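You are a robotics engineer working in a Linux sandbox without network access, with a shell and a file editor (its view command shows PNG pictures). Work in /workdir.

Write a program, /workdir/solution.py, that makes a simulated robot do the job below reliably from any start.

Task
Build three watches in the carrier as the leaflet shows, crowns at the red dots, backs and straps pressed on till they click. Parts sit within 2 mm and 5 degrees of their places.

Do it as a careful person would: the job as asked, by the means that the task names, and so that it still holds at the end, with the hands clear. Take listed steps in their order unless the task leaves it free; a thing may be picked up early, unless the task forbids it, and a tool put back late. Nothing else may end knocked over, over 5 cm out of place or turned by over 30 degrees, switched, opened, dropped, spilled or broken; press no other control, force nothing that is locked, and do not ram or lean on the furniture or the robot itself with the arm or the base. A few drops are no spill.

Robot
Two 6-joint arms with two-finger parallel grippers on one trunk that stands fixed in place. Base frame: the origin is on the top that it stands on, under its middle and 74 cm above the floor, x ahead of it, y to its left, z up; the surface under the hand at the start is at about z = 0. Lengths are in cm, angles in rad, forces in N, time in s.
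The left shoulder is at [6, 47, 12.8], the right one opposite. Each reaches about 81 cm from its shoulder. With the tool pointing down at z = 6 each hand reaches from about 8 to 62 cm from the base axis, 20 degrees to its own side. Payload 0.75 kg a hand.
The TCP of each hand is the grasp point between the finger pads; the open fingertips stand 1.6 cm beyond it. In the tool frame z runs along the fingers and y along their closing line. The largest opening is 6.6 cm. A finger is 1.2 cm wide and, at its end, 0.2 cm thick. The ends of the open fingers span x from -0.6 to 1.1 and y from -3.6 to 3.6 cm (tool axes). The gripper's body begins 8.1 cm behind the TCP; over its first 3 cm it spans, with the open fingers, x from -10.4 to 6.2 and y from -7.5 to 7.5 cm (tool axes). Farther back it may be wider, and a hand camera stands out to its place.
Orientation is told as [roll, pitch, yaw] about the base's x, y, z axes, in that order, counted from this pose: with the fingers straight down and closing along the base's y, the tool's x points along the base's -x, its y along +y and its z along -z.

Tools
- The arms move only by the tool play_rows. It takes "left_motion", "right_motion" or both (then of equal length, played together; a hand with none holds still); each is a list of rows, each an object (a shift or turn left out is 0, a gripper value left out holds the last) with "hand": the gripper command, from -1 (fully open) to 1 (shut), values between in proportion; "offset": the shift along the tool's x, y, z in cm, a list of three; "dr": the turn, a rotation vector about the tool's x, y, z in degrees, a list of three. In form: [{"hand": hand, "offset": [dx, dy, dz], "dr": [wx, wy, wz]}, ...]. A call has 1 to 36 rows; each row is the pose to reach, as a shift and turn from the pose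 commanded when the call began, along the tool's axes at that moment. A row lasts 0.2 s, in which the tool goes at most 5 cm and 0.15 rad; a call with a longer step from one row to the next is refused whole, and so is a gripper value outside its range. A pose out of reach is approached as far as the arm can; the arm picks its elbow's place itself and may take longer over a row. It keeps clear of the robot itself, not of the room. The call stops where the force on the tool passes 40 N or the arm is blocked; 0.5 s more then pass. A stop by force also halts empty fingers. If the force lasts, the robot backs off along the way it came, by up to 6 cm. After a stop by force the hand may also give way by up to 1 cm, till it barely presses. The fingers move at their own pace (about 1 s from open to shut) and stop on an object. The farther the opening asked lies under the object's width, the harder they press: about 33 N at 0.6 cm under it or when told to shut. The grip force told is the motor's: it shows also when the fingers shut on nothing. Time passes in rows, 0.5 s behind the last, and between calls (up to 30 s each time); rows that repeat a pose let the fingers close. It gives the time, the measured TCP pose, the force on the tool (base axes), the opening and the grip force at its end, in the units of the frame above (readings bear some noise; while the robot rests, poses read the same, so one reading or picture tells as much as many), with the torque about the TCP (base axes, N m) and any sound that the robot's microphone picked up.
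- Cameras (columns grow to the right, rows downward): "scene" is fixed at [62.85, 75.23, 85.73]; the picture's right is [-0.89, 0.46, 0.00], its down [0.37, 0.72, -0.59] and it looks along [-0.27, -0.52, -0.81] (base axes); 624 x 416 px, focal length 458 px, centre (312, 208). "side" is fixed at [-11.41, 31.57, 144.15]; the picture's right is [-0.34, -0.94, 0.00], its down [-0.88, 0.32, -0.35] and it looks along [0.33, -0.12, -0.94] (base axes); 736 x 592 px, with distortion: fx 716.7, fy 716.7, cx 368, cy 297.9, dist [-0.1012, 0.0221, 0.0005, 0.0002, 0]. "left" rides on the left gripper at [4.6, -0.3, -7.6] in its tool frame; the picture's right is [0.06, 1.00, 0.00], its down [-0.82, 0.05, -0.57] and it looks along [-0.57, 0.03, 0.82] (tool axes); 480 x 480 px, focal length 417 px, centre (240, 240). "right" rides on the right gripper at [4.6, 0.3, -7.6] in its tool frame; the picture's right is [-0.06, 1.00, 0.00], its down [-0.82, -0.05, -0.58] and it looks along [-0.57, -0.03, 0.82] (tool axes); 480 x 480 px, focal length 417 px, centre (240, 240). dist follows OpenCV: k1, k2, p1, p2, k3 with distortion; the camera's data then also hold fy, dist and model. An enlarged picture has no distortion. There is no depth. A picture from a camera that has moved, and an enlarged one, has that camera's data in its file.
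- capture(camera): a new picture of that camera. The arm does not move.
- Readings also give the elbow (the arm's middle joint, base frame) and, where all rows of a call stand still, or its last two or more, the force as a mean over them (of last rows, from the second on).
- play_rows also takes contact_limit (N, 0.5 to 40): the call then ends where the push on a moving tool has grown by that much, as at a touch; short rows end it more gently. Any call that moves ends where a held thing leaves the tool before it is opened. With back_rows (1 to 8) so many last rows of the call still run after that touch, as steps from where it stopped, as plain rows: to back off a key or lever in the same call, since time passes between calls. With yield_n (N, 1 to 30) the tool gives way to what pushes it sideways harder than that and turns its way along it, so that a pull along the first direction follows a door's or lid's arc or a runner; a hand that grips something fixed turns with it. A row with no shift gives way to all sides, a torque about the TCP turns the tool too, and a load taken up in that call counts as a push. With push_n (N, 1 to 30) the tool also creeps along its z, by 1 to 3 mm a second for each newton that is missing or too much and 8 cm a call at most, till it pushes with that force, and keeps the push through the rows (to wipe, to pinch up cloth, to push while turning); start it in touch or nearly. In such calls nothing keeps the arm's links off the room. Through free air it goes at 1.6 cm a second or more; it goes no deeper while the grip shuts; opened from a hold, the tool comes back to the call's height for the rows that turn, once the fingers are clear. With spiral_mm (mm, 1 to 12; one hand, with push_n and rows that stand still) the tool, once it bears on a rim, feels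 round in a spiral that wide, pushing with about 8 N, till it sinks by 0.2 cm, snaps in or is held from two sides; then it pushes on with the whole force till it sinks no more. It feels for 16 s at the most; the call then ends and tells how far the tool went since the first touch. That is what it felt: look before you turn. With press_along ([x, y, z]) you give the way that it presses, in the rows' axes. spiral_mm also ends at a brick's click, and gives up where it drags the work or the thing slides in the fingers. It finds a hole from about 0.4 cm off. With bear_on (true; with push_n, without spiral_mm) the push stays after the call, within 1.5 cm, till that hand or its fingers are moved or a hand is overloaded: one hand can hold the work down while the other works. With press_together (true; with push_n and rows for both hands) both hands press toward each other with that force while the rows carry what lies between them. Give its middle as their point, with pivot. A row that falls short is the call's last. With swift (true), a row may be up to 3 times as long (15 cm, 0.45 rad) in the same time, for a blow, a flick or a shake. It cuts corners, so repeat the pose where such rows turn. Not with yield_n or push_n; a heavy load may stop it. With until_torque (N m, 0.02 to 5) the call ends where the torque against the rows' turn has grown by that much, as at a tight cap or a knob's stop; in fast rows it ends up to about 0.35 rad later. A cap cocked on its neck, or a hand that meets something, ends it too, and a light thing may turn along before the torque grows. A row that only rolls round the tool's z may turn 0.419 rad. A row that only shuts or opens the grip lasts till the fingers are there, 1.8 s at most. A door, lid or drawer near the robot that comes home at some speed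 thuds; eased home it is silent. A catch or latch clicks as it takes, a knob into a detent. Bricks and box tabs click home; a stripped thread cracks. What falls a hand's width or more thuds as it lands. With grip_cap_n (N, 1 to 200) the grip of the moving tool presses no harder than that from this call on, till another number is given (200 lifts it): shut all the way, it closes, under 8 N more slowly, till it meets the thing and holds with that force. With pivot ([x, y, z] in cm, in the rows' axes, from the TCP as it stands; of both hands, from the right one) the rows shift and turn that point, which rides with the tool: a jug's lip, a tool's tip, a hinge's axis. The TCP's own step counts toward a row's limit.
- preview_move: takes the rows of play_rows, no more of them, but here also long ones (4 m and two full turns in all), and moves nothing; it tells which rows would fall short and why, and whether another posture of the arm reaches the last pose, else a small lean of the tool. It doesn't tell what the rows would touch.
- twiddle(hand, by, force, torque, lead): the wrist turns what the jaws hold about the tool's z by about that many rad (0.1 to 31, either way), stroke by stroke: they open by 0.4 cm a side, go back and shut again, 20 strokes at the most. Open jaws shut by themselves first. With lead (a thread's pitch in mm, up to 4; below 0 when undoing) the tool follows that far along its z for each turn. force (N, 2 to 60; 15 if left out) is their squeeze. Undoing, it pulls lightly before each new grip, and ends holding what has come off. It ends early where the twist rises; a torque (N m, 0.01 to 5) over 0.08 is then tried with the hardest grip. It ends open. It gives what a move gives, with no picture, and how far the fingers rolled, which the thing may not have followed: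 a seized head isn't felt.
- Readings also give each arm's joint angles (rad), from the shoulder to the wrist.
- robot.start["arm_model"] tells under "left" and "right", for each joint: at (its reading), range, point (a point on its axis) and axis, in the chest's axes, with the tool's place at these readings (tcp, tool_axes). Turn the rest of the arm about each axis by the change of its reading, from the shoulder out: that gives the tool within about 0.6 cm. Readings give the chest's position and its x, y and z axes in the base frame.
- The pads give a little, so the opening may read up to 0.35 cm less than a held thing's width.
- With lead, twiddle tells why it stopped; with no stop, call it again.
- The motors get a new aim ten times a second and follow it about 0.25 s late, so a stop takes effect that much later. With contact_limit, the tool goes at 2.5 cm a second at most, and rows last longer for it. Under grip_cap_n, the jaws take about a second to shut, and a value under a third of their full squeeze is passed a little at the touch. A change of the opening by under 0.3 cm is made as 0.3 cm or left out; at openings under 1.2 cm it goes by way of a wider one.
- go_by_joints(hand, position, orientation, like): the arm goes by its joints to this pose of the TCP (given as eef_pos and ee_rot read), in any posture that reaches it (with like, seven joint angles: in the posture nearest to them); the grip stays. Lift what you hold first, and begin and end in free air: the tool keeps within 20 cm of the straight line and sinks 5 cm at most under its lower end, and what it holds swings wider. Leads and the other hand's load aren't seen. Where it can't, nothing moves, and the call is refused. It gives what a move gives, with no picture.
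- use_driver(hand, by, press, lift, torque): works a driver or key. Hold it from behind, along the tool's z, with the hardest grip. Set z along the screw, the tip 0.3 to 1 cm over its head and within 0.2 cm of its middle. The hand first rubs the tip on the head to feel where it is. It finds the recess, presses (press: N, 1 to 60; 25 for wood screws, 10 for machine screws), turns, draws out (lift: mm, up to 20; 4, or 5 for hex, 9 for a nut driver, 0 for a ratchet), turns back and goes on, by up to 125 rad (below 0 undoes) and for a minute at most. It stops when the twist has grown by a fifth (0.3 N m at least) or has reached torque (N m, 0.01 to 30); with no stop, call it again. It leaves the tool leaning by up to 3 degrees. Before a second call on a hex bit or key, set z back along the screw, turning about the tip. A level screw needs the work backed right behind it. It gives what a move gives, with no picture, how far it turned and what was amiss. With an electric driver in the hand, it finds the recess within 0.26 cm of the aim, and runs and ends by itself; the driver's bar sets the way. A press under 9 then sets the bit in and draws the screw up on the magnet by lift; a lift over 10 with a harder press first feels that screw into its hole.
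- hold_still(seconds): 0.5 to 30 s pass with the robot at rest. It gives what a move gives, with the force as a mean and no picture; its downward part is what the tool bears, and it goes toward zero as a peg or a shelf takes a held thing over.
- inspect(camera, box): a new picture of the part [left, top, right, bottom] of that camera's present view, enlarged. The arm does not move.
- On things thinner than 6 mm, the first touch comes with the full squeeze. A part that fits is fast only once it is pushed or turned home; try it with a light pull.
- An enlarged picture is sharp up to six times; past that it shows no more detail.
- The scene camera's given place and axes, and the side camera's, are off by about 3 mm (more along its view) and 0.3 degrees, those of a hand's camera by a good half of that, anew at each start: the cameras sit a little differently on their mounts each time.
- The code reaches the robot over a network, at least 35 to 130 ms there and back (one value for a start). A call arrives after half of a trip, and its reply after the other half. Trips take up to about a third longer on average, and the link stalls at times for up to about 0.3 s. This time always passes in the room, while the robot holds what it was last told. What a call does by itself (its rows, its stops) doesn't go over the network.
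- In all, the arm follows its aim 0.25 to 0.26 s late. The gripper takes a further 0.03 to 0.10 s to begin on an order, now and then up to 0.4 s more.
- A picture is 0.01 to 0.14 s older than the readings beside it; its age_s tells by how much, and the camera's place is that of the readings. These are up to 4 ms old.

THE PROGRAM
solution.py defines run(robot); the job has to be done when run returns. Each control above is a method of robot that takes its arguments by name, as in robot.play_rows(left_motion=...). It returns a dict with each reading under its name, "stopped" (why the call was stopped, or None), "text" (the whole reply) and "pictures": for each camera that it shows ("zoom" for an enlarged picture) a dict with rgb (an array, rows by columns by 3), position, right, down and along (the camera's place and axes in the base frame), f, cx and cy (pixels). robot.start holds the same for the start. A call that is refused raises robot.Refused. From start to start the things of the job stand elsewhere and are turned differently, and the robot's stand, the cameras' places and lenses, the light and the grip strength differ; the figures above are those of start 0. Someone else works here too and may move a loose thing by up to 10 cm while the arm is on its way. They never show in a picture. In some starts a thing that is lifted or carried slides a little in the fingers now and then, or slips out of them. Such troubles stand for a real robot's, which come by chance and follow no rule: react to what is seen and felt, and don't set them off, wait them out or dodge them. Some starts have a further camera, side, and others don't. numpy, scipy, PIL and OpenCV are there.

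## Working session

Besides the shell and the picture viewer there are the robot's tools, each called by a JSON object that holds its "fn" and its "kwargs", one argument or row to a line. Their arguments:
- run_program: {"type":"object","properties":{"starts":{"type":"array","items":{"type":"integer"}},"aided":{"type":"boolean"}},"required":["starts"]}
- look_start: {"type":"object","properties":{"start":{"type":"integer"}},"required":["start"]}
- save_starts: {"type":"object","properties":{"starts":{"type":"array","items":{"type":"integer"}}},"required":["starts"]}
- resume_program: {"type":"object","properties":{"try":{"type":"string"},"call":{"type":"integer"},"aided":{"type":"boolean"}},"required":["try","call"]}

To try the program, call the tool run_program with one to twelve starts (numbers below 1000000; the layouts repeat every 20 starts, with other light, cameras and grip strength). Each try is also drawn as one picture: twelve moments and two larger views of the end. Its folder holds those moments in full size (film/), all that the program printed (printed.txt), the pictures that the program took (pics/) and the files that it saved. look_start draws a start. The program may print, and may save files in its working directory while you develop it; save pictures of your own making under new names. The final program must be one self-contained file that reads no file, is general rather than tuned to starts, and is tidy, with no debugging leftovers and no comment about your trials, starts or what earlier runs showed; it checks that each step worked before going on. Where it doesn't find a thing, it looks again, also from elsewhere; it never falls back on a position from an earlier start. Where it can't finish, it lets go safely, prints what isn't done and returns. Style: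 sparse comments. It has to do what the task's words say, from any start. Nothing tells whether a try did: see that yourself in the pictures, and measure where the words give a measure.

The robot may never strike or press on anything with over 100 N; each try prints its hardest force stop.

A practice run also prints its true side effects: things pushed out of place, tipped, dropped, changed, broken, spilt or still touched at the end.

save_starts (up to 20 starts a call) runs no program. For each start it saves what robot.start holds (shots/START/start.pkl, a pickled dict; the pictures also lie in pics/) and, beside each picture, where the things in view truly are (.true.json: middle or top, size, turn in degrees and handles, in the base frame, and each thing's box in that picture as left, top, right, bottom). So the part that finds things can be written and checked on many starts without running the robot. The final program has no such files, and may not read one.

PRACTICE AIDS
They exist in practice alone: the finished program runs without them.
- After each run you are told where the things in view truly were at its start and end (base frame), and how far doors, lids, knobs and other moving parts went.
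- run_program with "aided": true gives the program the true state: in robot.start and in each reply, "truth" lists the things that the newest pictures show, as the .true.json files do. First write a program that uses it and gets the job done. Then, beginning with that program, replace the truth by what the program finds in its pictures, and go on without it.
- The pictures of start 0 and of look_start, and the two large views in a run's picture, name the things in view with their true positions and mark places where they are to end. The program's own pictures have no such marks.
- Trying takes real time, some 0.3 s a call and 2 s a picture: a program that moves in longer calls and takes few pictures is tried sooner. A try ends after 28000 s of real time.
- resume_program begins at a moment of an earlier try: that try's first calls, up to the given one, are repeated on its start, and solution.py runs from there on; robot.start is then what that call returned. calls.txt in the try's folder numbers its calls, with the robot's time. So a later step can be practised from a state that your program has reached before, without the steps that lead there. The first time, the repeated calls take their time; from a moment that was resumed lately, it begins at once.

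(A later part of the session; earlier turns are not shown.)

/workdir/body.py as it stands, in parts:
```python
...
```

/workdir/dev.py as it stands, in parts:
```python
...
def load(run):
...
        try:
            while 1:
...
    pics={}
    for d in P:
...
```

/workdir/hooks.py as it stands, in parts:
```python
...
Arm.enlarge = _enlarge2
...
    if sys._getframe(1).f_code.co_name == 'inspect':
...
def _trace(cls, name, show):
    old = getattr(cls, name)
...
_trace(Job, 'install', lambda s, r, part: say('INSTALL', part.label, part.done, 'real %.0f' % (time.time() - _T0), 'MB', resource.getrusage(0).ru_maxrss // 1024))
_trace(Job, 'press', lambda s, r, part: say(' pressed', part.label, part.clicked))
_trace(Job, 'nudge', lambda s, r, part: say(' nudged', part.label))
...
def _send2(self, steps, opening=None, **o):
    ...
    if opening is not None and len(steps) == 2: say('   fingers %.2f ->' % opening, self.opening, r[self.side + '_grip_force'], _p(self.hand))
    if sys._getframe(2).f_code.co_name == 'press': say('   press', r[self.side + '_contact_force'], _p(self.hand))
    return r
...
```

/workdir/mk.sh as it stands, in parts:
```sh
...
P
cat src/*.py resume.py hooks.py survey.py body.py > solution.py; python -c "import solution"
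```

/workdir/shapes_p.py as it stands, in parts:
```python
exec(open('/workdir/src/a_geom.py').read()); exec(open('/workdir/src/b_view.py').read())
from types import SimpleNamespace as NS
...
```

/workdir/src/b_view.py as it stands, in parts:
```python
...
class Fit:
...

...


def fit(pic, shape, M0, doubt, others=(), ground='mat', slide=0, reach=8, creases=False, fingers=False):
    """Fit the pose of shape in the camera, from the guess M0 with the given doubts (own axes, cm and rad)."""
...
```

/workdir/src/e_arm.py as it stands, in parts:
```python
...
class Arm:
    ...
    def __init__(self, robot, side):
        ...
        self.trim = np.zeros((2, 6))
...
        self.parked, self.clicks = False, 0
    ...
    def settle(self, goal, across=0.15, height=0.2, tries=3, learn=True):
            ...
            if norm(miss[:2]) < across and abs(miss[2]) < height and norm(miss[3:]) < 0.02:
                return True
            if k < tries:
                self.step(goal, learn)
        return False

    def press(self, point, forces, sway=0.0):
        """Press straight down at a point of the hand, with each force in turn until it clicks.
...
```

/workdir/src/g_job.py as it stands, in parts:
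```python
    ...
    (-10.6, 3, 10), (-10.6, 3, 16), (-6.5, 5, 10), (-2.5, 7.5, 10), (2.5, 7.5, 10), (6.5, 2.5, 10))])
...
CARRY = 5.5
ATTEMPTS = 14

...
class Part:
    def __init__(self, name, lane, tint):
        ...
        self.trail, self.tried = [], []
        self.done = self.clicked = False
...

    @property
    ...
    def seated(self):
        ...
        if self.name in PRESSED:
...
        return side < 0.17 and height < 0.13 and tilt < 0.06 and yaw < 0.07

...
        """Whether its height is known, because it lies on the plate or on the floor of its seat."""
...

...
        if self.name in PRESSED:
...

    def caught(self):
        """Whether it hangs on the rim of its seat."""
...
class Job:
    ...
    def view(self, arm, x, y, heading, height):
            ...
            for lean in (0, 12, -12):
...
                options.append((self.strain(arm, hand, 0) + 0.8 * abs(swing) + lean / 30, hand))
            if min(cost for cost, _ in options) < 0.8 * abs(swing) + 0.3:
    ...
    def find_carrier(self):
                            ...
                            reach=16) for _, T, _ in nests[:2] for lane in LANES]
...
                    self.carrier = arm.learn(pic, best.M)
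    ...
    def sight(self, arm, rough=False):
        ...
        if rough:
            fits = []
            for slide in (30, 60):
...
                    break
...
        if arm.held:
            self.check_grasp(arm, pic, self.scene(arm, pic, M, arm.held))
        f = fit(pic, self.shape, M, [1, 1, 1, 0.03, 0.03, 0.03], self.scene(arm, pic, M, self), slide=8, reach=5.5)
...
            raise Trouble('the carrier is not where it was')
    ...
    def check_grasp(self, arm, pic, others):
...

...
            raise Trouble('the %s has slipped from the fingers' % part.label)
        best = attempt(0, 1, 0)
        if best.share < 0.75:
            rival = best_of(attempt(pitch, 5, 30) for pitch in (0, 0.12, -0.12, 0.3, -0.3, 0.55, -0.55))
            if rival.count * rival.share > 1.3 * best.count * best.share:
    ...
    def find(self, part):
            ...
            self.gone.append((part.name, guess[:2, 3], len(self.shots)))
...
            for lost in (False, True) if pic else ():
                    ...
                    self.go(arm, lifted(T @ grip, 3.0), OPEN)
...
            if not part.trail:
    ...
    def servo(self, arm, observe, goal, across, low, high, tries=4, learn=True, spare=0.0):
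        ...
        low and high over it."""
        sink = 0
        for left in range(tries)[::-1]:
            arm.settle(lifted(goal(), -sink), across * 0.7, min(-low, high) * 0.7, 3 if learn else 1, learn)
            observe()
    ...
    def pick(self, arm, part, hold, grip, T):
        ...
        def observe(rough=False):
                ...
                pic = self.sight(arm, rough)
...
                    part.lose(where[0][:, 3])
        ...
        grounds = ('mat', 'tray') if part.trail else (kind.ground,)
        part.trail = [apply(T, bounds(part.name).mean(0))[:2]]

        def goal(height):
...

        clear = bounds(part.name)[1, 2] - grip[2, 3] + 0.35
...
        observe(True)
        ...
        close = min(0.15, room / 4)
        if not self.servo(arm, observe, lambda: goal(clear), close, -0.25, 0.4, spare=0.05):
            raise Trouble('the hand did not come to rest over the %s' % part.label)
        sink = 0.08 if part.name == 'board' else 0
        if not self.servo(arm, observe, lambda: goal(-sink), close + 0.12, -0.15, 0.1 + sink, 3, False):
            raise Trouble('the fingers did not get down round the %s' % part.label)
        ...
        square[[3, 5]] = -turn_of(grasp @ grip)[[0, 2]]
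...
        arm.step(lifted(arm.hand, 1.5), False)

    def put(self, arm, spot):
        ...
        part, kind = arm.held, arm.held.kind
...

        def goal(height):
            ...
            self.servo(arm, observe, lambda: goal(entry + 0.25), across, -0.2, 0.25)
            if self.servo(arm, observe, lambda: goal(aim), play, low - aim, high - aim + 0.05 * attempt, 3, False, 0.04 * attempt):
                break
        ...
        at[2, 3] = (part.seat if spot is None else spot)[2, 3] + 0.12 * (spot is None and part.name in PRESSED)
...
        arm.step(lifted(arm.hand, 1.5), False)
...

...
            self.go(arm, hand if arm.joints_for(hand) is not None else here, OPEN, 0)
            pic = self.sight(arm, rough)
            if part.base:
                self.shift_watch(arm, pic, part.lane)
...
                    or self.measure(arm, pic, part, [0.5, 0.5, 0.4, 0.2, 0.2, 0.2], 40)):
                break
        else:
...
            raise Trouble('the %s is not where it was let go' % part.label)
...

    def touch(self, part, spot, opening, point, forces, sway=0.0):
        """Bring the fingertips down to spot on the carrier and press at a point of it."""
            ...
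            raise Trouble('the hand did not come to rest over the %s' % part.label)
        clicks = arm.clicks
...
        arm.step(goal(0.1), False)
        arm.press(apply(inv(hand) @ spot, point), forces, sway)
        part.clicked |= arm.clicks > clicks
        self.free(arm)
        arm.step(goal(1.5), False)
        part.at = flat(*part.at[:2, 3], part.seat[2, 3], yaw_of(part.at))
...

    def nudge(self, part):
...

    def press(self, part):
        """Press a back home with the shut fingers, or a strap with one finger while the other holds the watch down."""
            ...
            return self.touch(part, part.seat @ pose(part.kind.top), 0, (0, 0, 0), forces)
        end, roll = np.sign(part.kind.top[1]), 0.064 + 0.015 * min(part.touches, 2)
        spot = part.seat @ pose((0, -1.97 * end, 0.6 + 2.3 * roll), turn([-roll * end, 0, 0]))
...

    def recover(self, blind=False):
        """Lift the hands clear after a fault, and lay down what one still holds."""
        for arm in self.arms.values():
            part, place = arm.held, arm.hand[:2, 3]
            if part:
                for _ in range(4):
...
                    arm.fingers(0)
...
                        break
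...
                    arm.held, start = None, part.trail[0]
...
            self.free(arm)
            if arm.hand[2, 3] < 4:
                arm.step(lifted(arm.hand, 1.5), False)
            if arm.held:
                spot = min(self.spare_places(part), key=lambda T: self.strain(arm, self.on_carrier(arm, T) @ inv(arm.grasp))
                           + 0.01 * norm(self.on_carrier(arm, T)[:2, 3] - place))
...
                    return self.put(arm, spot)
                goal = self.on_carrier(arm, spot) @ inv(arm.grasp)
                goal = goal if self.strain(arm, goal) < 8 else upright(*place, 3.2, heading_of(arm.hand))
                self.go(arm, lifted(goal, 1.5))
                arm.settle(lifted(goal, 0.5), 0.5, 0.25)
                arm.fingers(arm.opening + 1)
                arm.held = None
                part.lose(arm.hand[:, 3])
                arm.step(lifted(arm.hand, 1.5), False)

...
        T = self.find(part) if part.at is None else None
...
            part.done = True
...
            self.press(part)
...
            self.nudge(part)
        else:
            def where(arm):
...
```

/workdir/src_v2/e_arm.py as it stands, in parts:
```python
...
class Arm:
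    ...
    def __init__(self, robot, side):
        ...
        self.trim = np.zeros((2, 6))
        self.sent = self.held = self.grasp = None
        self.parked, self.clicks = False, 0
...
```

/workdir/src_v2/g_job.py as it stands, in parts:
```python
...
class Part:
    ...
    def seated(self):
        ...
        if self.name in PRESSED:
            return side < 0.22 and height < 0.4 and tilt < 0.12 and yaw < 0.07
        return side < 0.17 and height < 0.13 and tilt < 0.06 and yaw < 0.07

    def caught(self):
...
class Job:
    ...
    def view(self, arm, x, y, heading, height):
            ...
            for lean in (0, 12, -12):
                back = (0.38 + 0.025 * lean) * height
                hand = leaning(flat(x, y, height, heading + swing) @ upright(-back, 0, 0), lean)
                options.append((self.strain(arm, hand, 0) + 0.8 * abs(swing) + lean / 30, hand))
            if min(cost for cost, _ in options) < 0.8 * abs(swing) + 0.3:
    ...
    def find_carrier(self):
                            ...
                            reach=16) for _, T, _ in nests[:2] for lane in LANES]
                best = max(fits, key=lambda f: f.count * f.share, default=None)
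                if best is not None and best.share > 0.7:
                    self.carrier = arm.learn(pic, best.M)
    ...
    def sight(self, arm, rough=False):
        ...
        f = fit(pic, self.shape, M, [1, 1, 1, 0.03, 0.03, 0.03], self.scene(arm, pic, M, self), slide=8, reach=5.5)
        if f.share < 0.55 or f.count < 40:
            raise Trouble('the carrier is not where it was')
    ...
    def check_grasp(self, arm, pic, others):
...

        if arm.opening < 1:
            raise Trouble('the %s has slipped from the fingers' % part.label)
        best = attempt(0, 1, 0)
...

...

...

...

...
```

View /workdir/v/a.png

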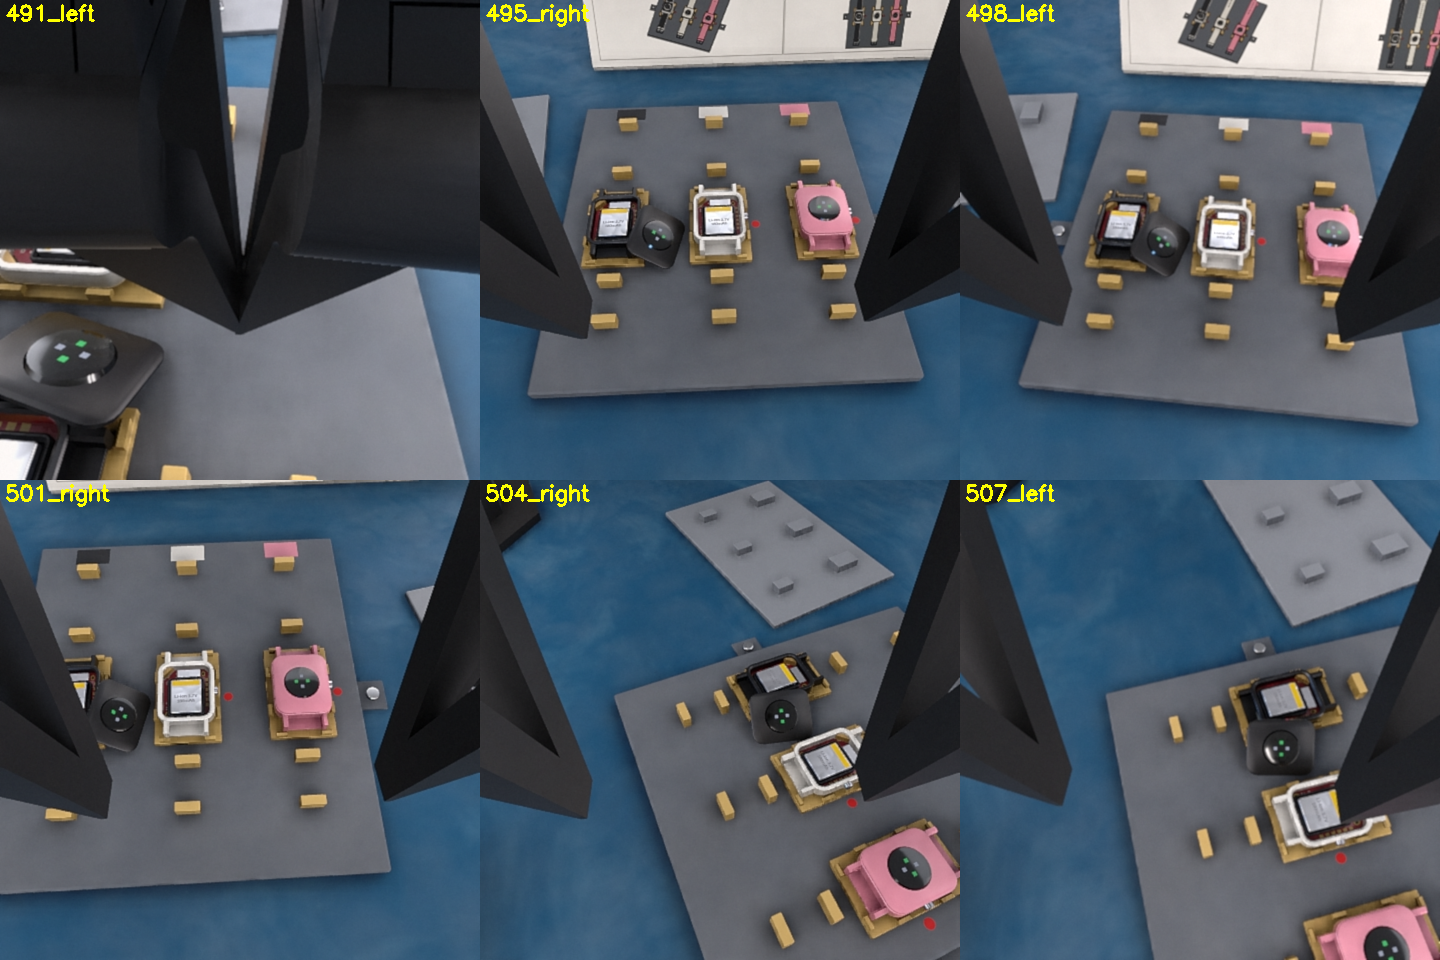

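```bash
cd /workdir && cp -r src src_v2 && python - <<'P'
s=open('src/g_job.py').read()
def rep(a,b,n=1):
    global s
    assert s.count(a)==n,(a,s.count(a))
    s=s.replace(a,b)

# view geometry
rep("""                back = (0.38 + 0.025 * lean) * height
                hand = leaning(flat(x, y, height, heading + swing) @ upright(-back, 0, 0), lean)
""","""                hand = leaning(upright(0, 0, height, heading + swing), lean)
                eye, ray = (hand @ inv(arm.mount))[:3, 3], hand[:3, :3] @ [-0.45, 0, 1]
                hand[:2, 3] = (x, y) - (eye + ray * (1.2 - eye[2]) / ray[2])[:2]
""")

# sight
rep("""            for slide in (30, 60):
                f = fit(pic, self.shape, M, [1, 1, 1, 0.06, 0.06, 0.06], self.scene(arm, pic, M, self), slide=slide, reach=16)
                if f.share > 0.6:
                    break
            M = f.M
""","""            fits = []
            for slide in (30, 60):
                fits.append(fit(pic, self.shape, M, [1, 1, 1, 0.06, 0.06, 0.06], self.scene(arm, pic, M, self), 'mat', slide, 16))
                if fits[-1].share > 0.6:
                    break
            M = best_of(fits).M
""")
rep("if f.share < 0.55 or f.count < 40:","if f.share < 0.4 or f.count * f.share < 25:")
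rep("best = max(fits, key=lambda f: f.count * f.share, default=None)\n                if best is not None and best.share > 0.7:","best = best_of(fits)\n                if best.share > 0.7:")
rep("""max((attempt(pitch, 5, 30) for pitch in (0, 0.12, -0.12, 0.3, -0.3, 0.55, -0.55)), key=lambda f: f.count * f.share)""",
    """best_of(attempt(pitch, 5, 30) for pitch in (0, 0.12, -0.12, 0.3, -0.3, 0.55, -0.55))""")
rep("""        if arm.opening < 1:
            raise Trouble('the %s has slipped from the fingers' % part.label)
        best""","""        if arm.opening < arm.width - 0.4:
            raise Trouble('the %s has slipped from the fingers' % part.label)
        best""")

# servo
rep("""        for left in range(tries)[::-1]:
            arm.settle(goal(), across""","""        sink = 0
        for left in range(tries)[::-1]:
            arm.settle(lifted(goal(), -sink), across""")
rep("""                return True
        return False

    def pick""","""                return True
            if not learn and miss[2] > high:
                sink = min(0.25, sink + 0.7 * miss[2])
        return False

    def pick""")
rep("lambda: goal(aim), play, low - aim, high - aim, 3, False, 0.04 * attempt)","lambda: goal(aim), play, low - aim, high - aim + 0.05 * attempt, 3, False, 0.04 * attempt)")

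# pick: come in along the part's own normal
rep("""        part.trail = [apply(T, bounds(part.name).mean(0))[:2]]""","""        part.trail = [apply(T, bounds(part.name).mean(0))[:2]]

        def goal(height):
            return where[0] @ lifted(grip, height)
""")
rep("self.go(arm, lifted(T @ grip, 3.0), min(OPEN, hold.width + 2.5))","self.go(arm, goal(3.0), min(OPEN, hold.width + 2.5))")
rep("lambda: lifted(where[0] @ grip, clear)","lambda: goal(clear)")
rep("lambda: lifted(where[0] @ grip, -sink)","lambda: goal(-sink)")
rep("""        arm.held, arm.grasp, part.at, part.tried = part, step_pose(square) @ grasp, None, []
""","""        arm.held, arm.grasp, arm.width = part, step_pose(square) @ grasp, arm.opening
        part.at, part.tried, part.touches, part.clicked = None, [], 0, False
""")
rep("""                if not self.measure(arm, pic, part, [0.2, 0.2, 0.1, 0.02, 0.02, 0.05], 15 if rough else 8):""",
    """                doubt = LYING if part.lies_level() else [0.2, 0.2, 0.1, 0.02, 0.02, 0.05]
                if not self.measure(arm, pic, part, doubt, 15 if rough else 8):""")
rep("first, width = arm.grasp, arm.opening\n","first, width, clicks = arm.grasp, arm.opening, arm.clicks\n")
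rep("""        part.at, arm.held = at, None
        arm.step(lifted(arm.hand, 1.5), False)
        self.inspect(arm, part)
""","""        part.at, part.clicked, arm.held = at, arm.clicks > clicks, None
        arm.step(lifted(arm.hand, 1.5), False)
        self.inspect(arm, part, 4.0 if part.name == 'holed' else 1.0)
""")

a=s.index("    def inspect("); b=s.index("    def touch(")
s=s[:a]+'''    def inspect(self, arm, part, back=1.0, rough=False):
        """Look at a part that was let go, from that far back; if it does not show, from elsewhere."""
        here, at = arm.hand, part.at
        for shift, rise in ((-back, 2.0), (1.5 if back > 0 else -2.5, 4.5)):
            hand = flat(*here[:2, 3], here[2, 3] + rise, heading_of(here)) @ pose((shift, 0, 0))
            hand[:3, :3] = here[:3, :3]
            self.go(arm, hand if arm.joints_for(hand) is not None else here, OPEN, 0)
            pic = self.sight(arm, rough)
            if part.base:
                self.shift_watch(arm, pic, part.lane)
            if ((not rough and self.measure(arm, pic, part, [0.2, 0.2, 0.2, 0.05, 0.05, 0.05]))
                    or self.measure(arm, pic, part, [0.5, 0.5, 0.4, 0.2, 0.2, 0.2], 40)):
                break
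        else:
            part.lose(apply(self.on_carrier(arm, at), bounds(part.name).mean(0)))
            raise Trouble('the %s is not where it was let go' % part.label)
        if part.lies_level():
            eye, floor = inv(pic.M)[:3, 3], part.seat[2, 3] if part.seated() else PLATE
            ray = part.at[:3, 3] - eye
            part.at = flat(*(eye + ray * (floor - eye[2]) / ray[2]), yaw_of(part.at))
            self.measure(arm, pic, part, LYING)

'''+s[b:]
rep("return self.inspect(arm, part, True)","return self.inspect(arm, part, rough=True)")
rep("""        self.free(arm)
        arm.step(goal(1.5), False)
        self.inspect(arm, part)
""","""        self.free(arm)
        arm.step(goal(1.5), False)
        part.at = flat(*part.at[:2, 3], part.seat[2, 3], yaw_of(part.at))
        self.inspect(arm, part, -1.2 if opening else 1.0)
""")
rep("""        clicks = arm.clicks
        arm.step(goal(0.1), False)
""","""        clicks = arm.clicks
        part.touches += 1
        arm.step(goal(0.1), False)
""")
rep("""        self.done = self.clicked = False
""","""        self.done = self.clicked = False
        self.touches = 0
""")
rep("""            return side < 0.22 and height < 0.4 and tilt < 0.12 and yaw < 0.07
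        return side < 0.17 and height < 0.13 and tilt < 0.06 and yaw < 0.07
""","""            return side < 0.22 and height < (0.24 if self.name == 'back' else 0.4) and tilt < 0.12 and yaw < 0.07
        return side < 0.17 and height < 0.13 and tilt < 0.06 and yaw < 0.07

    def lies_level(self):
        \"\"\"Whether its height is known, because it lies on the plate or on the floor of its seat.\"\"\"
        return (self.seated() and self.name not in PRESSED) or (tilt_of(self.at) < 0.09 and self.at[2, 3] < PLATE + 0.3)
""")
rep("CARRY = 5.5\n","LYING = [0.2, 0.2, 0.005, 0.002, 0.002, 0.05]\nCARRY = 5.5\n")
rep("def press(self, part, again):","def press(self, part):")
rep("0.015 * min(again, 2)","0.015 * min(part.touches, 2)")
rep("pic = self.shoot(arm, *middle[:2], heading_of(guess @ grip), 13.0)","pic = self.shoot(arm, *middle[:2], heading_of(guess @ grip), 15.0 if part.name == 'holed' else 13.0)")

a=s.index("    def recover("); 
s=s[:a]+'''    def recover(self, blind=False):
        """Lift the hands clear after a fault, and lay down what one still holds."""
        for arm in self.arms.values():
            part, place = arm.held, arm.hand[:2, 3]
            if part:
                for _ in range(4):
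                    before = arm.opening
                    arm.fingers(0)
                    if arm.opening > before - 0.03:
                        break
                if arm.opening < 0.1:
                    arm.held, start = None, part.trail[0]
                    part.lose(place + unit(start - place) * min(4, norm(start - place)), (start + place) / 2, start)
            self.free(arm)
            if arm.hand[2, 3] < 4:
                arm.step(lifted(arm.hand, 1.5), False)
            if arm.held:
                spot = min(self.spare_places(part), key=lambda T: self.strain(arm, self.on_carrier(arm, T) @ inv(arm.grasp))
                           + 0.01 * norm(self.on_carrier(arm, T)[:2, 3] - place))
                if not blind and abs(arm.opening - arm.width) < 0.3:
                    return self.put(arm, spot)
                goal = self.on_carrier(arm, spot) @ inv(arm.grasp)
                goal = goal if self.strain(arm, goal) < 8 else upright(*place, 3.2, heading_of(arm.hand))
                self.go(arm, lifted(goal, 1.5))
                arm.settle(lifted(goal, 0.5), 0.5, 0.25)
                arm.fingers(arm.opening + 1)
                arm.held = None
                part.lose(arm.hand[:, 3])
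                arm.step(lifted(arm.hand, 1.5), False)

    def advance(self, part):
        """Take the next step toward getting a part home."""
        T = self.find(part) if part.at is None else None
        if T is None and part.home():
            part.done = True
        elif T is None and part.seated() and part.name in PRESSED and part.touches < 4:
            self.press(part)
        elif T is None and part.caught() and part.touches < 3:
            self.nudge(part)
        else:
            def where(arm):
                return self.on_carrier(arm, part.at) if T is None else T
            plan = self.plan(part, where)
            if plan is None:
                raise Trouble('the %s is out of reach' % part.label)
            arm, hold, grip, spot = plan
            self.pick(arm, part, hold, grip, where(arm))
            self.put(arm, spot)

    def install(self, part):
        faults = 0
        for _ in range(ATTEMPTS):
            try:
                if faults:
                    self.recover(faults > 1)
                    faults = 0
                self.advance(part)
                if part.done:
                    return
            except Missing as trouble:
                print(trouble)
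                return
            except (Trouble, self.Refused) as trouble:
                print(trouble)
                faults += 1
        self.recover(True)

    def run(self):
        self.find_carrier()
        for part in self.parts:
            if part.base is None or part.base.done:
                self.install(part)
        for arm in self.arms.values():
            self.park(arm)
'''
rep("""    def caught(self):""","""    def home(self):
        if self.name in PRESSED:
            return self.seated() and (self.clicked or (self.touches >= 3 and self.fault()[1] < 0.07))
        # A cell may hang too little to show, so it is always rubbed down.
        return self.seated() and (self.touches > 0 or self.name != 'cell')

    def caught(self):""")
open('src/g_job.py','w').write(s)

s=open('src/b_view.py').read()
rep("def fit(pic, shape,","""def best_of(fits):
    return max(fits, key=lambda f: f.count * f.share, default=Fit(None))


def fit(pic, shape,""")
open('src/b_view.py','w').write(s)
s=open('src/e_arm.py').read()
rep("self.sent = self.held = self.grasp = None","self.sent = self.held = self.grasp = self.width = None")
open('src/e_arm.py','w').write(s)

s=open('hooks.py').read()
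rep("lambda s, r, part, again: say(' pressed'","lambda s, r, part: say(' pressed'")
rep("""_seated = Part.seated
def _seated2(self):
    r = _seated(self)
    if sys._getframe(1).f_code.co_name == 'inspect': say(' seen p%d' % _n[0], self.name, _s(inv(self.seat) @ self.at), r if self.fault()[0] < 2 else 'away')
    return r
Part.seated = _seated2
""","""_level = Part.lies_level
def _level2(self):
    if sys._getframe(1).f_code.co_name == 'inspect':
        say(' seen p%d' % _n[0], self.name, _s(inv(self.seat) @ self.at), self.seated() if self.fault()[0] < 2 else 'away')
        if TRUTH and self.name == 'cell' and self.fault()[0] < 2:
            at = _job[0].carrier @ self.at
            t = _job[0].arms['left'].robot.r.capture(camera='scene').get('truth') or []; _calls[0] += 1
            say('  CELL', [x['centre'] for x in t if 'cell' in x['name'] and norm(np.subtract(x['centre'][:2], at[:2, 3])) < 3])
    return _level(self)
Part.lies_level = _level2
_press = Arm.press
def _press2(self, point, forces, sway=0.0):
    _press(self, point, forces, sway)
    if sway and self.sent is not None:
        _job[0].sight(self); say('  TOP', np.round((inv(self.carrier()) @ self.hand)[:3, 3], 2))
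Arm.press = _press2
""")
rep("if sys._getframe(2).f_code.co_name == 'press'","if sys._getframe(2).f_code.co_name == 'press'")
open('hooks.py','w').write(s)
s=open('dev.py').read()
rep("""    P,L=pickle.load(open(glob.glob(f'/workdir/runs/{run}*')[0]+'/log.pkl','rb'))
""","""    d=glob.glob(f'/workdir/runs/{run}*')[0]
    if glob.glob(d+'/stream.pkl'):
        P,L=[],[]; f=open(d+'/stream.pkl','rb')
        try:
            while 1:
                e=pickle.load(f); (P if 'png' in e else L).append(e)
        except Exception: pass
    else: P,L=pickle.load(open(d+'/log.pkl','rb'))
""")
rep("p.rgb=p.rgb.astype(np.float32); p.cache={}; ","")
open('dev.py','w').write(s)
P
cat > ov.py <<'P'
import sys,glob,cv2,pickle
from mont import mont
ims=[]; run=None
for a in sys.argv[1:]:
    if '_' in a: d=glob.glob(f'runs/{a}*')[0]; continue
    im=cv2.imread(f'{d}/o{int(a):03d}.jpg')
    if im is None:
        f=open(d+'/stream.pkl','rb')
        while 1:
            e=pickle.load(f)
            if 'png' in e and e['n']==int(a): break
        im=cv2.imdecode(e['png'],1)[::-1,::-1,::-1].copy()
    cv2.putText(im,d.split('start')[-1]+'/'+a,(5,20),0,.7,(0,255,255),2); ims.append(im)
mont('v/a.png',ims,min(len(ims),3 if len(ims) not in(4,7,8) else 4))
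P
sed -i 's/ATTEMPTS=9/ATTEMPTS=12/' body_main.py; cp body_main.py body.py; sh mk.sh; python - <<'P'
import json,glob
t=json.load(open(glob.glob('/workdir/shots/0/pics/*scene.true.json')[0]))
print(type(t)); print(str(t)[:700])
P
rm -rf runs/0[0-3]*/pics/*_zoom* 2>/dev/null; grep -h "guess\|FOUND" runs/041*/log.txt | awk '/guess/{g=$0} /FOUND/{print g " ## " $0}' | python -c "
import sys,re,numpy as np
for l in sys.stdin:
    a,b=[np.array(x.split(),float) for x in re.findall(r'\[([-\d. ]+)\]',l)]
    if np.hypot(*(a-b)[:2])>1.5: print(l.strip()[:200])"
```

```text
<class 'dict'>
{'time_s': 0.0, 'things': [{'name': 'black watch case', 'centre': [32.7, 29.3, 0.5], 'size': [4.2, 6.3, 1.0], 'yaw': -119.0, 'tilt': 0, 'foot_top_z': [0.0, 1.1], 'box': [322, 226, 351, 243]}, {'name': 'framed main board', 'centre': [49.9, 45.0, 1.5], 'size': [3.2, 3.9, 0.4], 'yaw': -85.0, 'tilt': 0, 'foot_top_z': [1.3, 1.7], 'box': [286, 317, 311, 338]}, {'name': 'silver watch cell', 'centre': [42.3, 44.3, 1.5], 'size': [2.1, 2.5, 0.4], 'yaw': -85.0, 'tilt': 0, 'foot_top_z': [1.3, 1.7], 'box': [323, 300, 339, 315]}, {'name': 'white watch case', 'centre': [37.7, 59.0, 0.5], 'size': [4.2, 6.3, 1.0], 'yaw': 56.0, 'tilt': 0, 'foot_top_z': [0.0, 1.1], 'box': [374, 352, 410, 377]}, {'name': 'frame
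[ 966 c557]   guess [ 38.69 -26.72   1.23 -79.42] ## [ 973 c559] FOUND buckle strap of the pink watch [ 37.92 -30.96   1.01 -78.18] p222
[1027 c597]   guess [ 38.96 -41.8    1.02 -73.58] ## [1032 c599] FOUND buckle strap of the black watch [ 39.48 -39.72   1.34 -78.51] p234
[ 173 c101]   guess [ 39.85  36.91   1.53 -93.15] ## [ 181 c103] FOUND board of the pink watch [ 38.66  35.87   1.31 -91.43] p38
[ 864 c617]   guess [ 25.1  -19.55   1.11 107.46] ## [ 878 c620] FOUND buckle strap of the white watch [ 32.39 -17.64   1.33 -72.22] p237
[ 526 c387]   guess [ 34.94   9.97   1.39 -88.79] ## [ 535 c394] FOUND cell of the white watch [-0.01 -0.28  0.48  0.15] p161
[ 650 c475]   guess [ 25.69   6.     0.91 -89.37] ## [ 662 c480] FOUND back of the black watch [ 3.82 -9.51 -0.93  0.07] p188
[ 687 c496]   guess [ 25.65   5.94   0.91 -89.29] ## [ 700 c501] FOUND back of the black watch [ 3.79 -9.51 -0.89  0.49] p194
[ 823 c585]   guess [ 25.61   5.9    0.89 -88.8 ] ## [ 835 c590] FOUND back of the white watch [ 4.08 -9.44 -0.47  0.36] p220
[ 156 c86]   guess [ 17.6   -4.74   0.23 159.29] ## [ 169 c89] FOUND case of the white watch [ 16.6   -6.34   0.09 161.64] p32
[ 635 c422]   guess [  28.25  -40.36    0.97 -107.01] ## [ 641 c424] FOUND back of the pink watch [  26.14  -40.62    1.62 -106.92] p174
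[ 740 c498]   guess [  28.23  -32.68    1.74 -106.88] ## [ 746 c500] FOUND back of the white watch [  29.54  -33.54    1.53 -106.76] p199
[ 912 c616]   guess [  47.62  -34.13    0.85 -106.78] ## [ 920 c618] FOUND buckle strap of the white watch [  46.66  -35.46    1.01 -106.55] p235
[ 716 c486]   guess [  27.83   -5.29    0.96 -108.91] ## [ 735 c492] FOUND back of the black watch [  5.32  -7.2   -0.41 -18.06] p189
```

{"fn": "run_program", "kwargs": {
  "starts": [40,43,47,58],
  "aided": true
}}

```text
start 40: the program ran to its end; ended at 1215 s after 855 calls; force stops 0; side effects: none; picture: runs/042_start40/film.png
truly, at the start (base frame, cm): black watch case middle [32.7, 29.3, 0.5], turned -119.0 degrees; framed main board middle [49.9, 45.0, 1.5], turned -85.0 degrees; silver watch cell middle [42.4, 44.3, 1.5], turned -85.0 degrees; white watch case middle [37.7, 59.0, 0.5], turned 56.0 degrees; framed main board middle [50.6, 37.5, 1.5], turned -85.0 degrees; silver watch cell middle [43.1, 36.8, 1.5], turned -85.0 degrees; pink watch case middle [30.7, 43.9, 0.5], turned 101.0 degrees; framed main board middle [51.3, 30.1, 1.5], turned -85.0 degrees; silver watch cell middle [43.8, 29.3, 1.5], turned -85.0 degrees; black back cover middle [19.3, -26.0, 1.6], turned -111.0 degrees; black buckle strap middle [31.0, -29.8, 1.4], turned -111.0 degrees; black holed strap middle [30.6, -34.5, 1.3], turned -111.0 degrees; white back cover middle [24.6, -12.0, 1.6], turned -111.0 degrees; white buckle strap middle [37.4, -12.5, 1.4], turned -111.0 degrees; white holed strap middle [37.1, -17.3, 1.3], turned -111.0 degrees; pink back cover middle [22.0, -19.0, 1.6], turned -111.0 degrees
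truly, at the end (base frame, cm): black watch case middle [35.0, 17.9, 1.9], turned -90.0 degrees; silver watch cell middle [34.6, 10.1, 2.0], turned -90.0 degrees; white watch case middle [35.0, 9.9, 1.9], turned -90.0 degrees; pink watch case middle [35.0, 1.8, 1.9], turned -90.0 degrees; framed main board middle [34.9, 10.0, 1.9], turned -90.0 degrees; black back cover middle [35.0, 18.0, 2.6], turned -90.0 degrees; black buckle strap middle [28.0, 18.1, 2.2], turned -91.0 degrees; black holed strap middle [43.2, 18.0, 2.1], turned -90.0 degrees; white back cover middle [35.0, 10.0, 2.6], turned -90.0 degrees; white buckle strap middle [28.0, 10.0, 2.2], turned -90.0 degrees; white holed strap middle [43.2, 10.1, 2.1], turned -90.0 degrees; pink back cover middle [35.0, 2.0, 2.6], turned -90.0 degrees; pink buckle strap middle [28.0, 1.9, 2.2], turned -89.0 degrees; pink holed strap middle [43.3, 2.0, 2.1], turned -90.0 degrees; strap rest middle [29.9, -22.0, 0.7], turned -111.0 degrees; leaflet middle [66.9, 13.8, 13.3], turned -91.0 degrees
the left arm was stopped: stopped in row 3 (left hand): the held thing left the tool; the commanded pose is now the measured one
missing []
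real 1214.0211691856384

start 43: the program ran to its end; ended at 1431 s after 993 calls; force stops 0; side effects: none; picture: runs/042_start43/film.png
truly, at the start (base frame, cm): black watch case middle [40.0, 39.2, 0.5], turned 13.0 degrees; framed main board middle [48.2, 24.4, 1.5], turned -84.0 degrees; silver watch cell middle [40.6, 23.7, 1.5], turned -84.0 degrees; white watch case middle [15.8, -4.9, 0.5], turned 157.0 degrees; framed main board middle [48.9, 16.9, 1.5], turned -84.0 degrees; silver watch cell middle [41.3, 16.2, 1.5], turned -84.0 degrees; pink watch case middle [15.5, 24.0, 0.5], turned -62.0 degrees; framed main board middle [49.6, 9.5, 1.5], turned -84.0 degrees; silver watch cell middle [42.0, 8.7, 1.5], turned -84.0 degrees; black back cover middle [23.5, -46.9, 1.6], turned -112.0 degrees; black buckle strap middle [35.1, -50.9, 1.4], turned -112.0 degrees; black holed strap middle [34.6, -55.6, 1.3], turned -112.0 degrees; white back cover middle [29.0, -33.0, 1.6], turned -112.0 degrees; white buckle strap middle [41.8, -33.8, 1.4], turned -112.0 degrees; white holed strap middle [41.4, -38.5, 1.3], turned -112.0 degrees; pink back cover middle [26.3, -40.0, 1.6], turned -112.0 degrees
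truly, at the end (base frame, cm): black watch case middle [35.0, -2.2, 1.9], turned -90.0 degrees; framed main board middle [34.9, -18.0, 1.9], turned -90.0 degrees; silver watch cell middle [34.6, -2.0, 2.0], turned -92.0 degrees; white watch case middle [35.0, -10.2, 1.9], turned -90.0 degrees; framed main board middle [35.0, -2.0, 1.9], turned -90.0 degrees; silver watch cell middle [34.6, -18.0, 2.1], turned -90.0 degrees; pink watch case middle [35.0, -18.2, 1.9], turned -90.0 degrees; framed main board middle [34.9, -10.0, 1.9], turned -90.0 degrees; silver watch cell middle [34.6, -10.0, 2.0], turned -91.0 degrees; black back cover middle [35.0, -2.0, 2.6], turned -90.0 degrees; black buckle strap middle [28.0, -2.2, 2.2], turned -88.0 degrees; black holed strap middle [43.2, -2.0, 2.1], turned -90.0 degrees; white back cover middle [35.0, -10.0, 2.6], turned -90.0 degrees; white buckle strap middle [28.0, -10.0, 2.2], turned -91.0 degrees; white holed strap middle [43.2, -10.0, 2.1], turned -90.0 degrees; pink back cover middle [35.0, -18.0, 2.6], turned -90.0 degrees
the right arm was stopped: stopped in row 27 (right hand): the held thing left the tool; the commanded pose is now the measured one
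the fingers did not get down round the cell of the white watch
the right arm was stopped: stopped in row 4 (right hand): the held thing left the tool; the commanded pose is now the measured one
the cell of the white watch is not where it was put
the cell of the white watch is not where it was let go
missing ['cell of the white watch']
real 1421.421629190445

start 47: the program ran to its end; ended at 1250 s after 896 calls; force stops 0; side effects: none; picture: runs/042_start47/film.png
truly, at the start (base frame, cm): black watch case middle [9.7, 30.1, 0.5], turned -82.0 degrees; framed main board middle [39.5, 51.6, 1.5], turned -90.0 degrees; silver watch cell middle [31.9, 51.6, 1.5], turned -90.0 degrees; white watch case middle [19.8, 38.5, 0.5], turned -42.0 degrees; framed main board middle [39.5, 44.1, 1.5], turned -90.0 degrees; silver watch cell middle [31.9, 44.1, 1.5], turned -90.0 degrees; pink watch case middle [56.1, 32.2, 0.5], turned -54.0 degrees; framed main board middle [39.5, 36.6, 1.5], turned -90.0 degrees; silver watch cell middle [31.9, 36.6, 1.5], turned -90.0 degrees; black back cover middle [21.3, -27.1, 1.6], turned -95.0 degrees; black buckle strap middle [33.5, -27.6, 1.4], turned -95.0 degrees; black holed strap middle [34.5, -32.3, 1.3], turned -95.0 degrees; white back cover middle [22.6, -12.2, 1.6], turned -95.0 degrees; white buckle strap middle [35.2, -9.3, 1.4], turned -95.0 degrees; white holed strap middle [36.1, -14.0, 1.3], turned -95.0 degrees; pink back cover middle [22.0, -19.7, 1.6], turned -95.0 degrees
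truly, at the end (base frame, cm): black watch case middle [25.0, 17.9, 1.9], turned -89.0 degrees; framed main board middle [25.0, 2.0, 1.9], turned -90.0 degrees; silver watch cell middle [24.6, 1.9, 2.0], turned -90.0 degrees; white watch case middle [25.0, 9.9, 1.9], turned -90.0 degrees; framed main board middle [25.0, 18.0, 1.9], turned -89.0 degrees; silver watch cell middle [24.7, 18.0, 2.1], turned -89.0 degrees; pink watch case middle [25.0, 1.8, 1.9], turned -89.0 degrees; framed main board middle [24.9, 10.1, 1.9], turned -90.0 degrees; silver watch cell middle [24.5, 10.0, 2.0], turned -90.0 degrees; black back cover middle [25.0, 18.0, 2.6], turned -89.0 degrees; black buckle strap middle [18.1, 18.0, 2.2], turned -90.0 degrees; black holed strap middle [33.3, 18.2, 2.1], turned -89.0 degrees; white back cover middle [25.0, 10.0, 2.6], turned -91.0 degrees; white buckle strap middle [18.1, 10.0, 2.2], turned -90.0 degrees; white holed strap middle [33.3, 10.1, 2.1], turned -90.0 degrees; pink back cover middle [25.0, 2.0, 2.6], turned -89.0 degrees
missing []
real 1291.7576127052307

start 58: the program ran to its end; ended at 1473 s after 895 calls; force stops 0; side effects: none; picture: runs/042_start58/film.png
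truly, at the start (base frame, cm): black watch case middle [13.1, 31.1, 0.5], turned -150.0 degrees; framed main board middle [45.3, 36.3, 1.5], turned -97.0 degrees; silver watch cell middle [37.7, 37.2, 1.5], turned -97.0 degrees; white watch case middle [57.4, 37.3, 0.5], turned 138.0 degrees; framed main board middle [44.4, 28.9, 1.5], turned -97.0 degrees; silver watch cell middle [36.8, 29.8, 1.5], turned -97.0 degrees; pink watch case middle [16.5, 10.6, 0.5], turned -52.0 degrees; framed main board middle [43.5, 21.4, 1.5], turned -97.0 degrees; silver watch cell middle [35.9, 22.3, 1.5], turned -97.0 degrees; black back cover middle [25.7, -37.2, 1.6], turned -110.0 degrees; black buckle strap middle [37.4, -40.8, 1.4], turned -110.0 degrees; black holed strap middle [37.0, -45.6, 1.3], turned -110.0 degrees; white back cover middle [30.9, -23.1, 1.6], turned -110.0 degrees; white buckle strap middle [43.7, -23.6, 1.4], turned -110.0 degrees; white holed strap middle [43.4, -28.4, 1.3], turned -110.0 degrees; pink back cover middle [28.3, -30.1, 1.6], turned -110.0 degrees
truly, at the end (base frame, cm): black watch case middle [35.0, 7.9, 1.9], turned -91.0 degrees; white watch case middle [35.0, -0.2, 1.9], turned -90.0 degrees; framed main board middle [35.0, 0.0, 1.9], turned -90.0 degrees; silver watch cell middle [34.6, 8.0, 2.0], turned -90.0 degrees; pink watch case middle [35.0, -8.2, 1.9], turned -90.0 degrees; framed main board middle [34.9, 8.0, 1.9], turned -90.0 degrees; silver watch cell middle [34.7, 0.0, 2.0], turned -91.0 degrees; black back cover middle [27.0, -20.7, 0.7], turned -114.0 degrees; black buckle strap middle [28.1, 8.1, 2.2], turned -90.0 degrees; black holed strap middle [43.3, 8.0, 2.1], turned -90.0 degrees; white back cover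 middle [35.0, 0.0, 2.6], turned -90.0 degrees; white buckle strap middle [28.0, 0.0, 2.2], turned -90.0 degrees; white holed strap middle [43.2, 0.0, 2.1], turned -90.0 degrees; pink back cover middle [35.0, -8.0, 2.6], turned -90.0 degrees; pink buckle strap middle [28.0, -8.0, 2.2], turned -90.0 degrees; pink holed strap middle [43.2, -8.1, 2.1], turned -90.0 degrees
the left arm was stopped: stopped in row 16 (left hand): the held thing left the tool; the commanded pose is now the measured one
the fingers missed the cell of the pink watch
the right arm was stopped: stopped in row 13 (right hand): the held thing left the tool; the commanded pose is now the measured one
the back of the black watch was not found
the right arm was stopped: stopped in row 6 (right hand): the held thing left the tool; the commanded pose is now the measured one
missing ['back of the black watch']
real 1521.0279865264893
```

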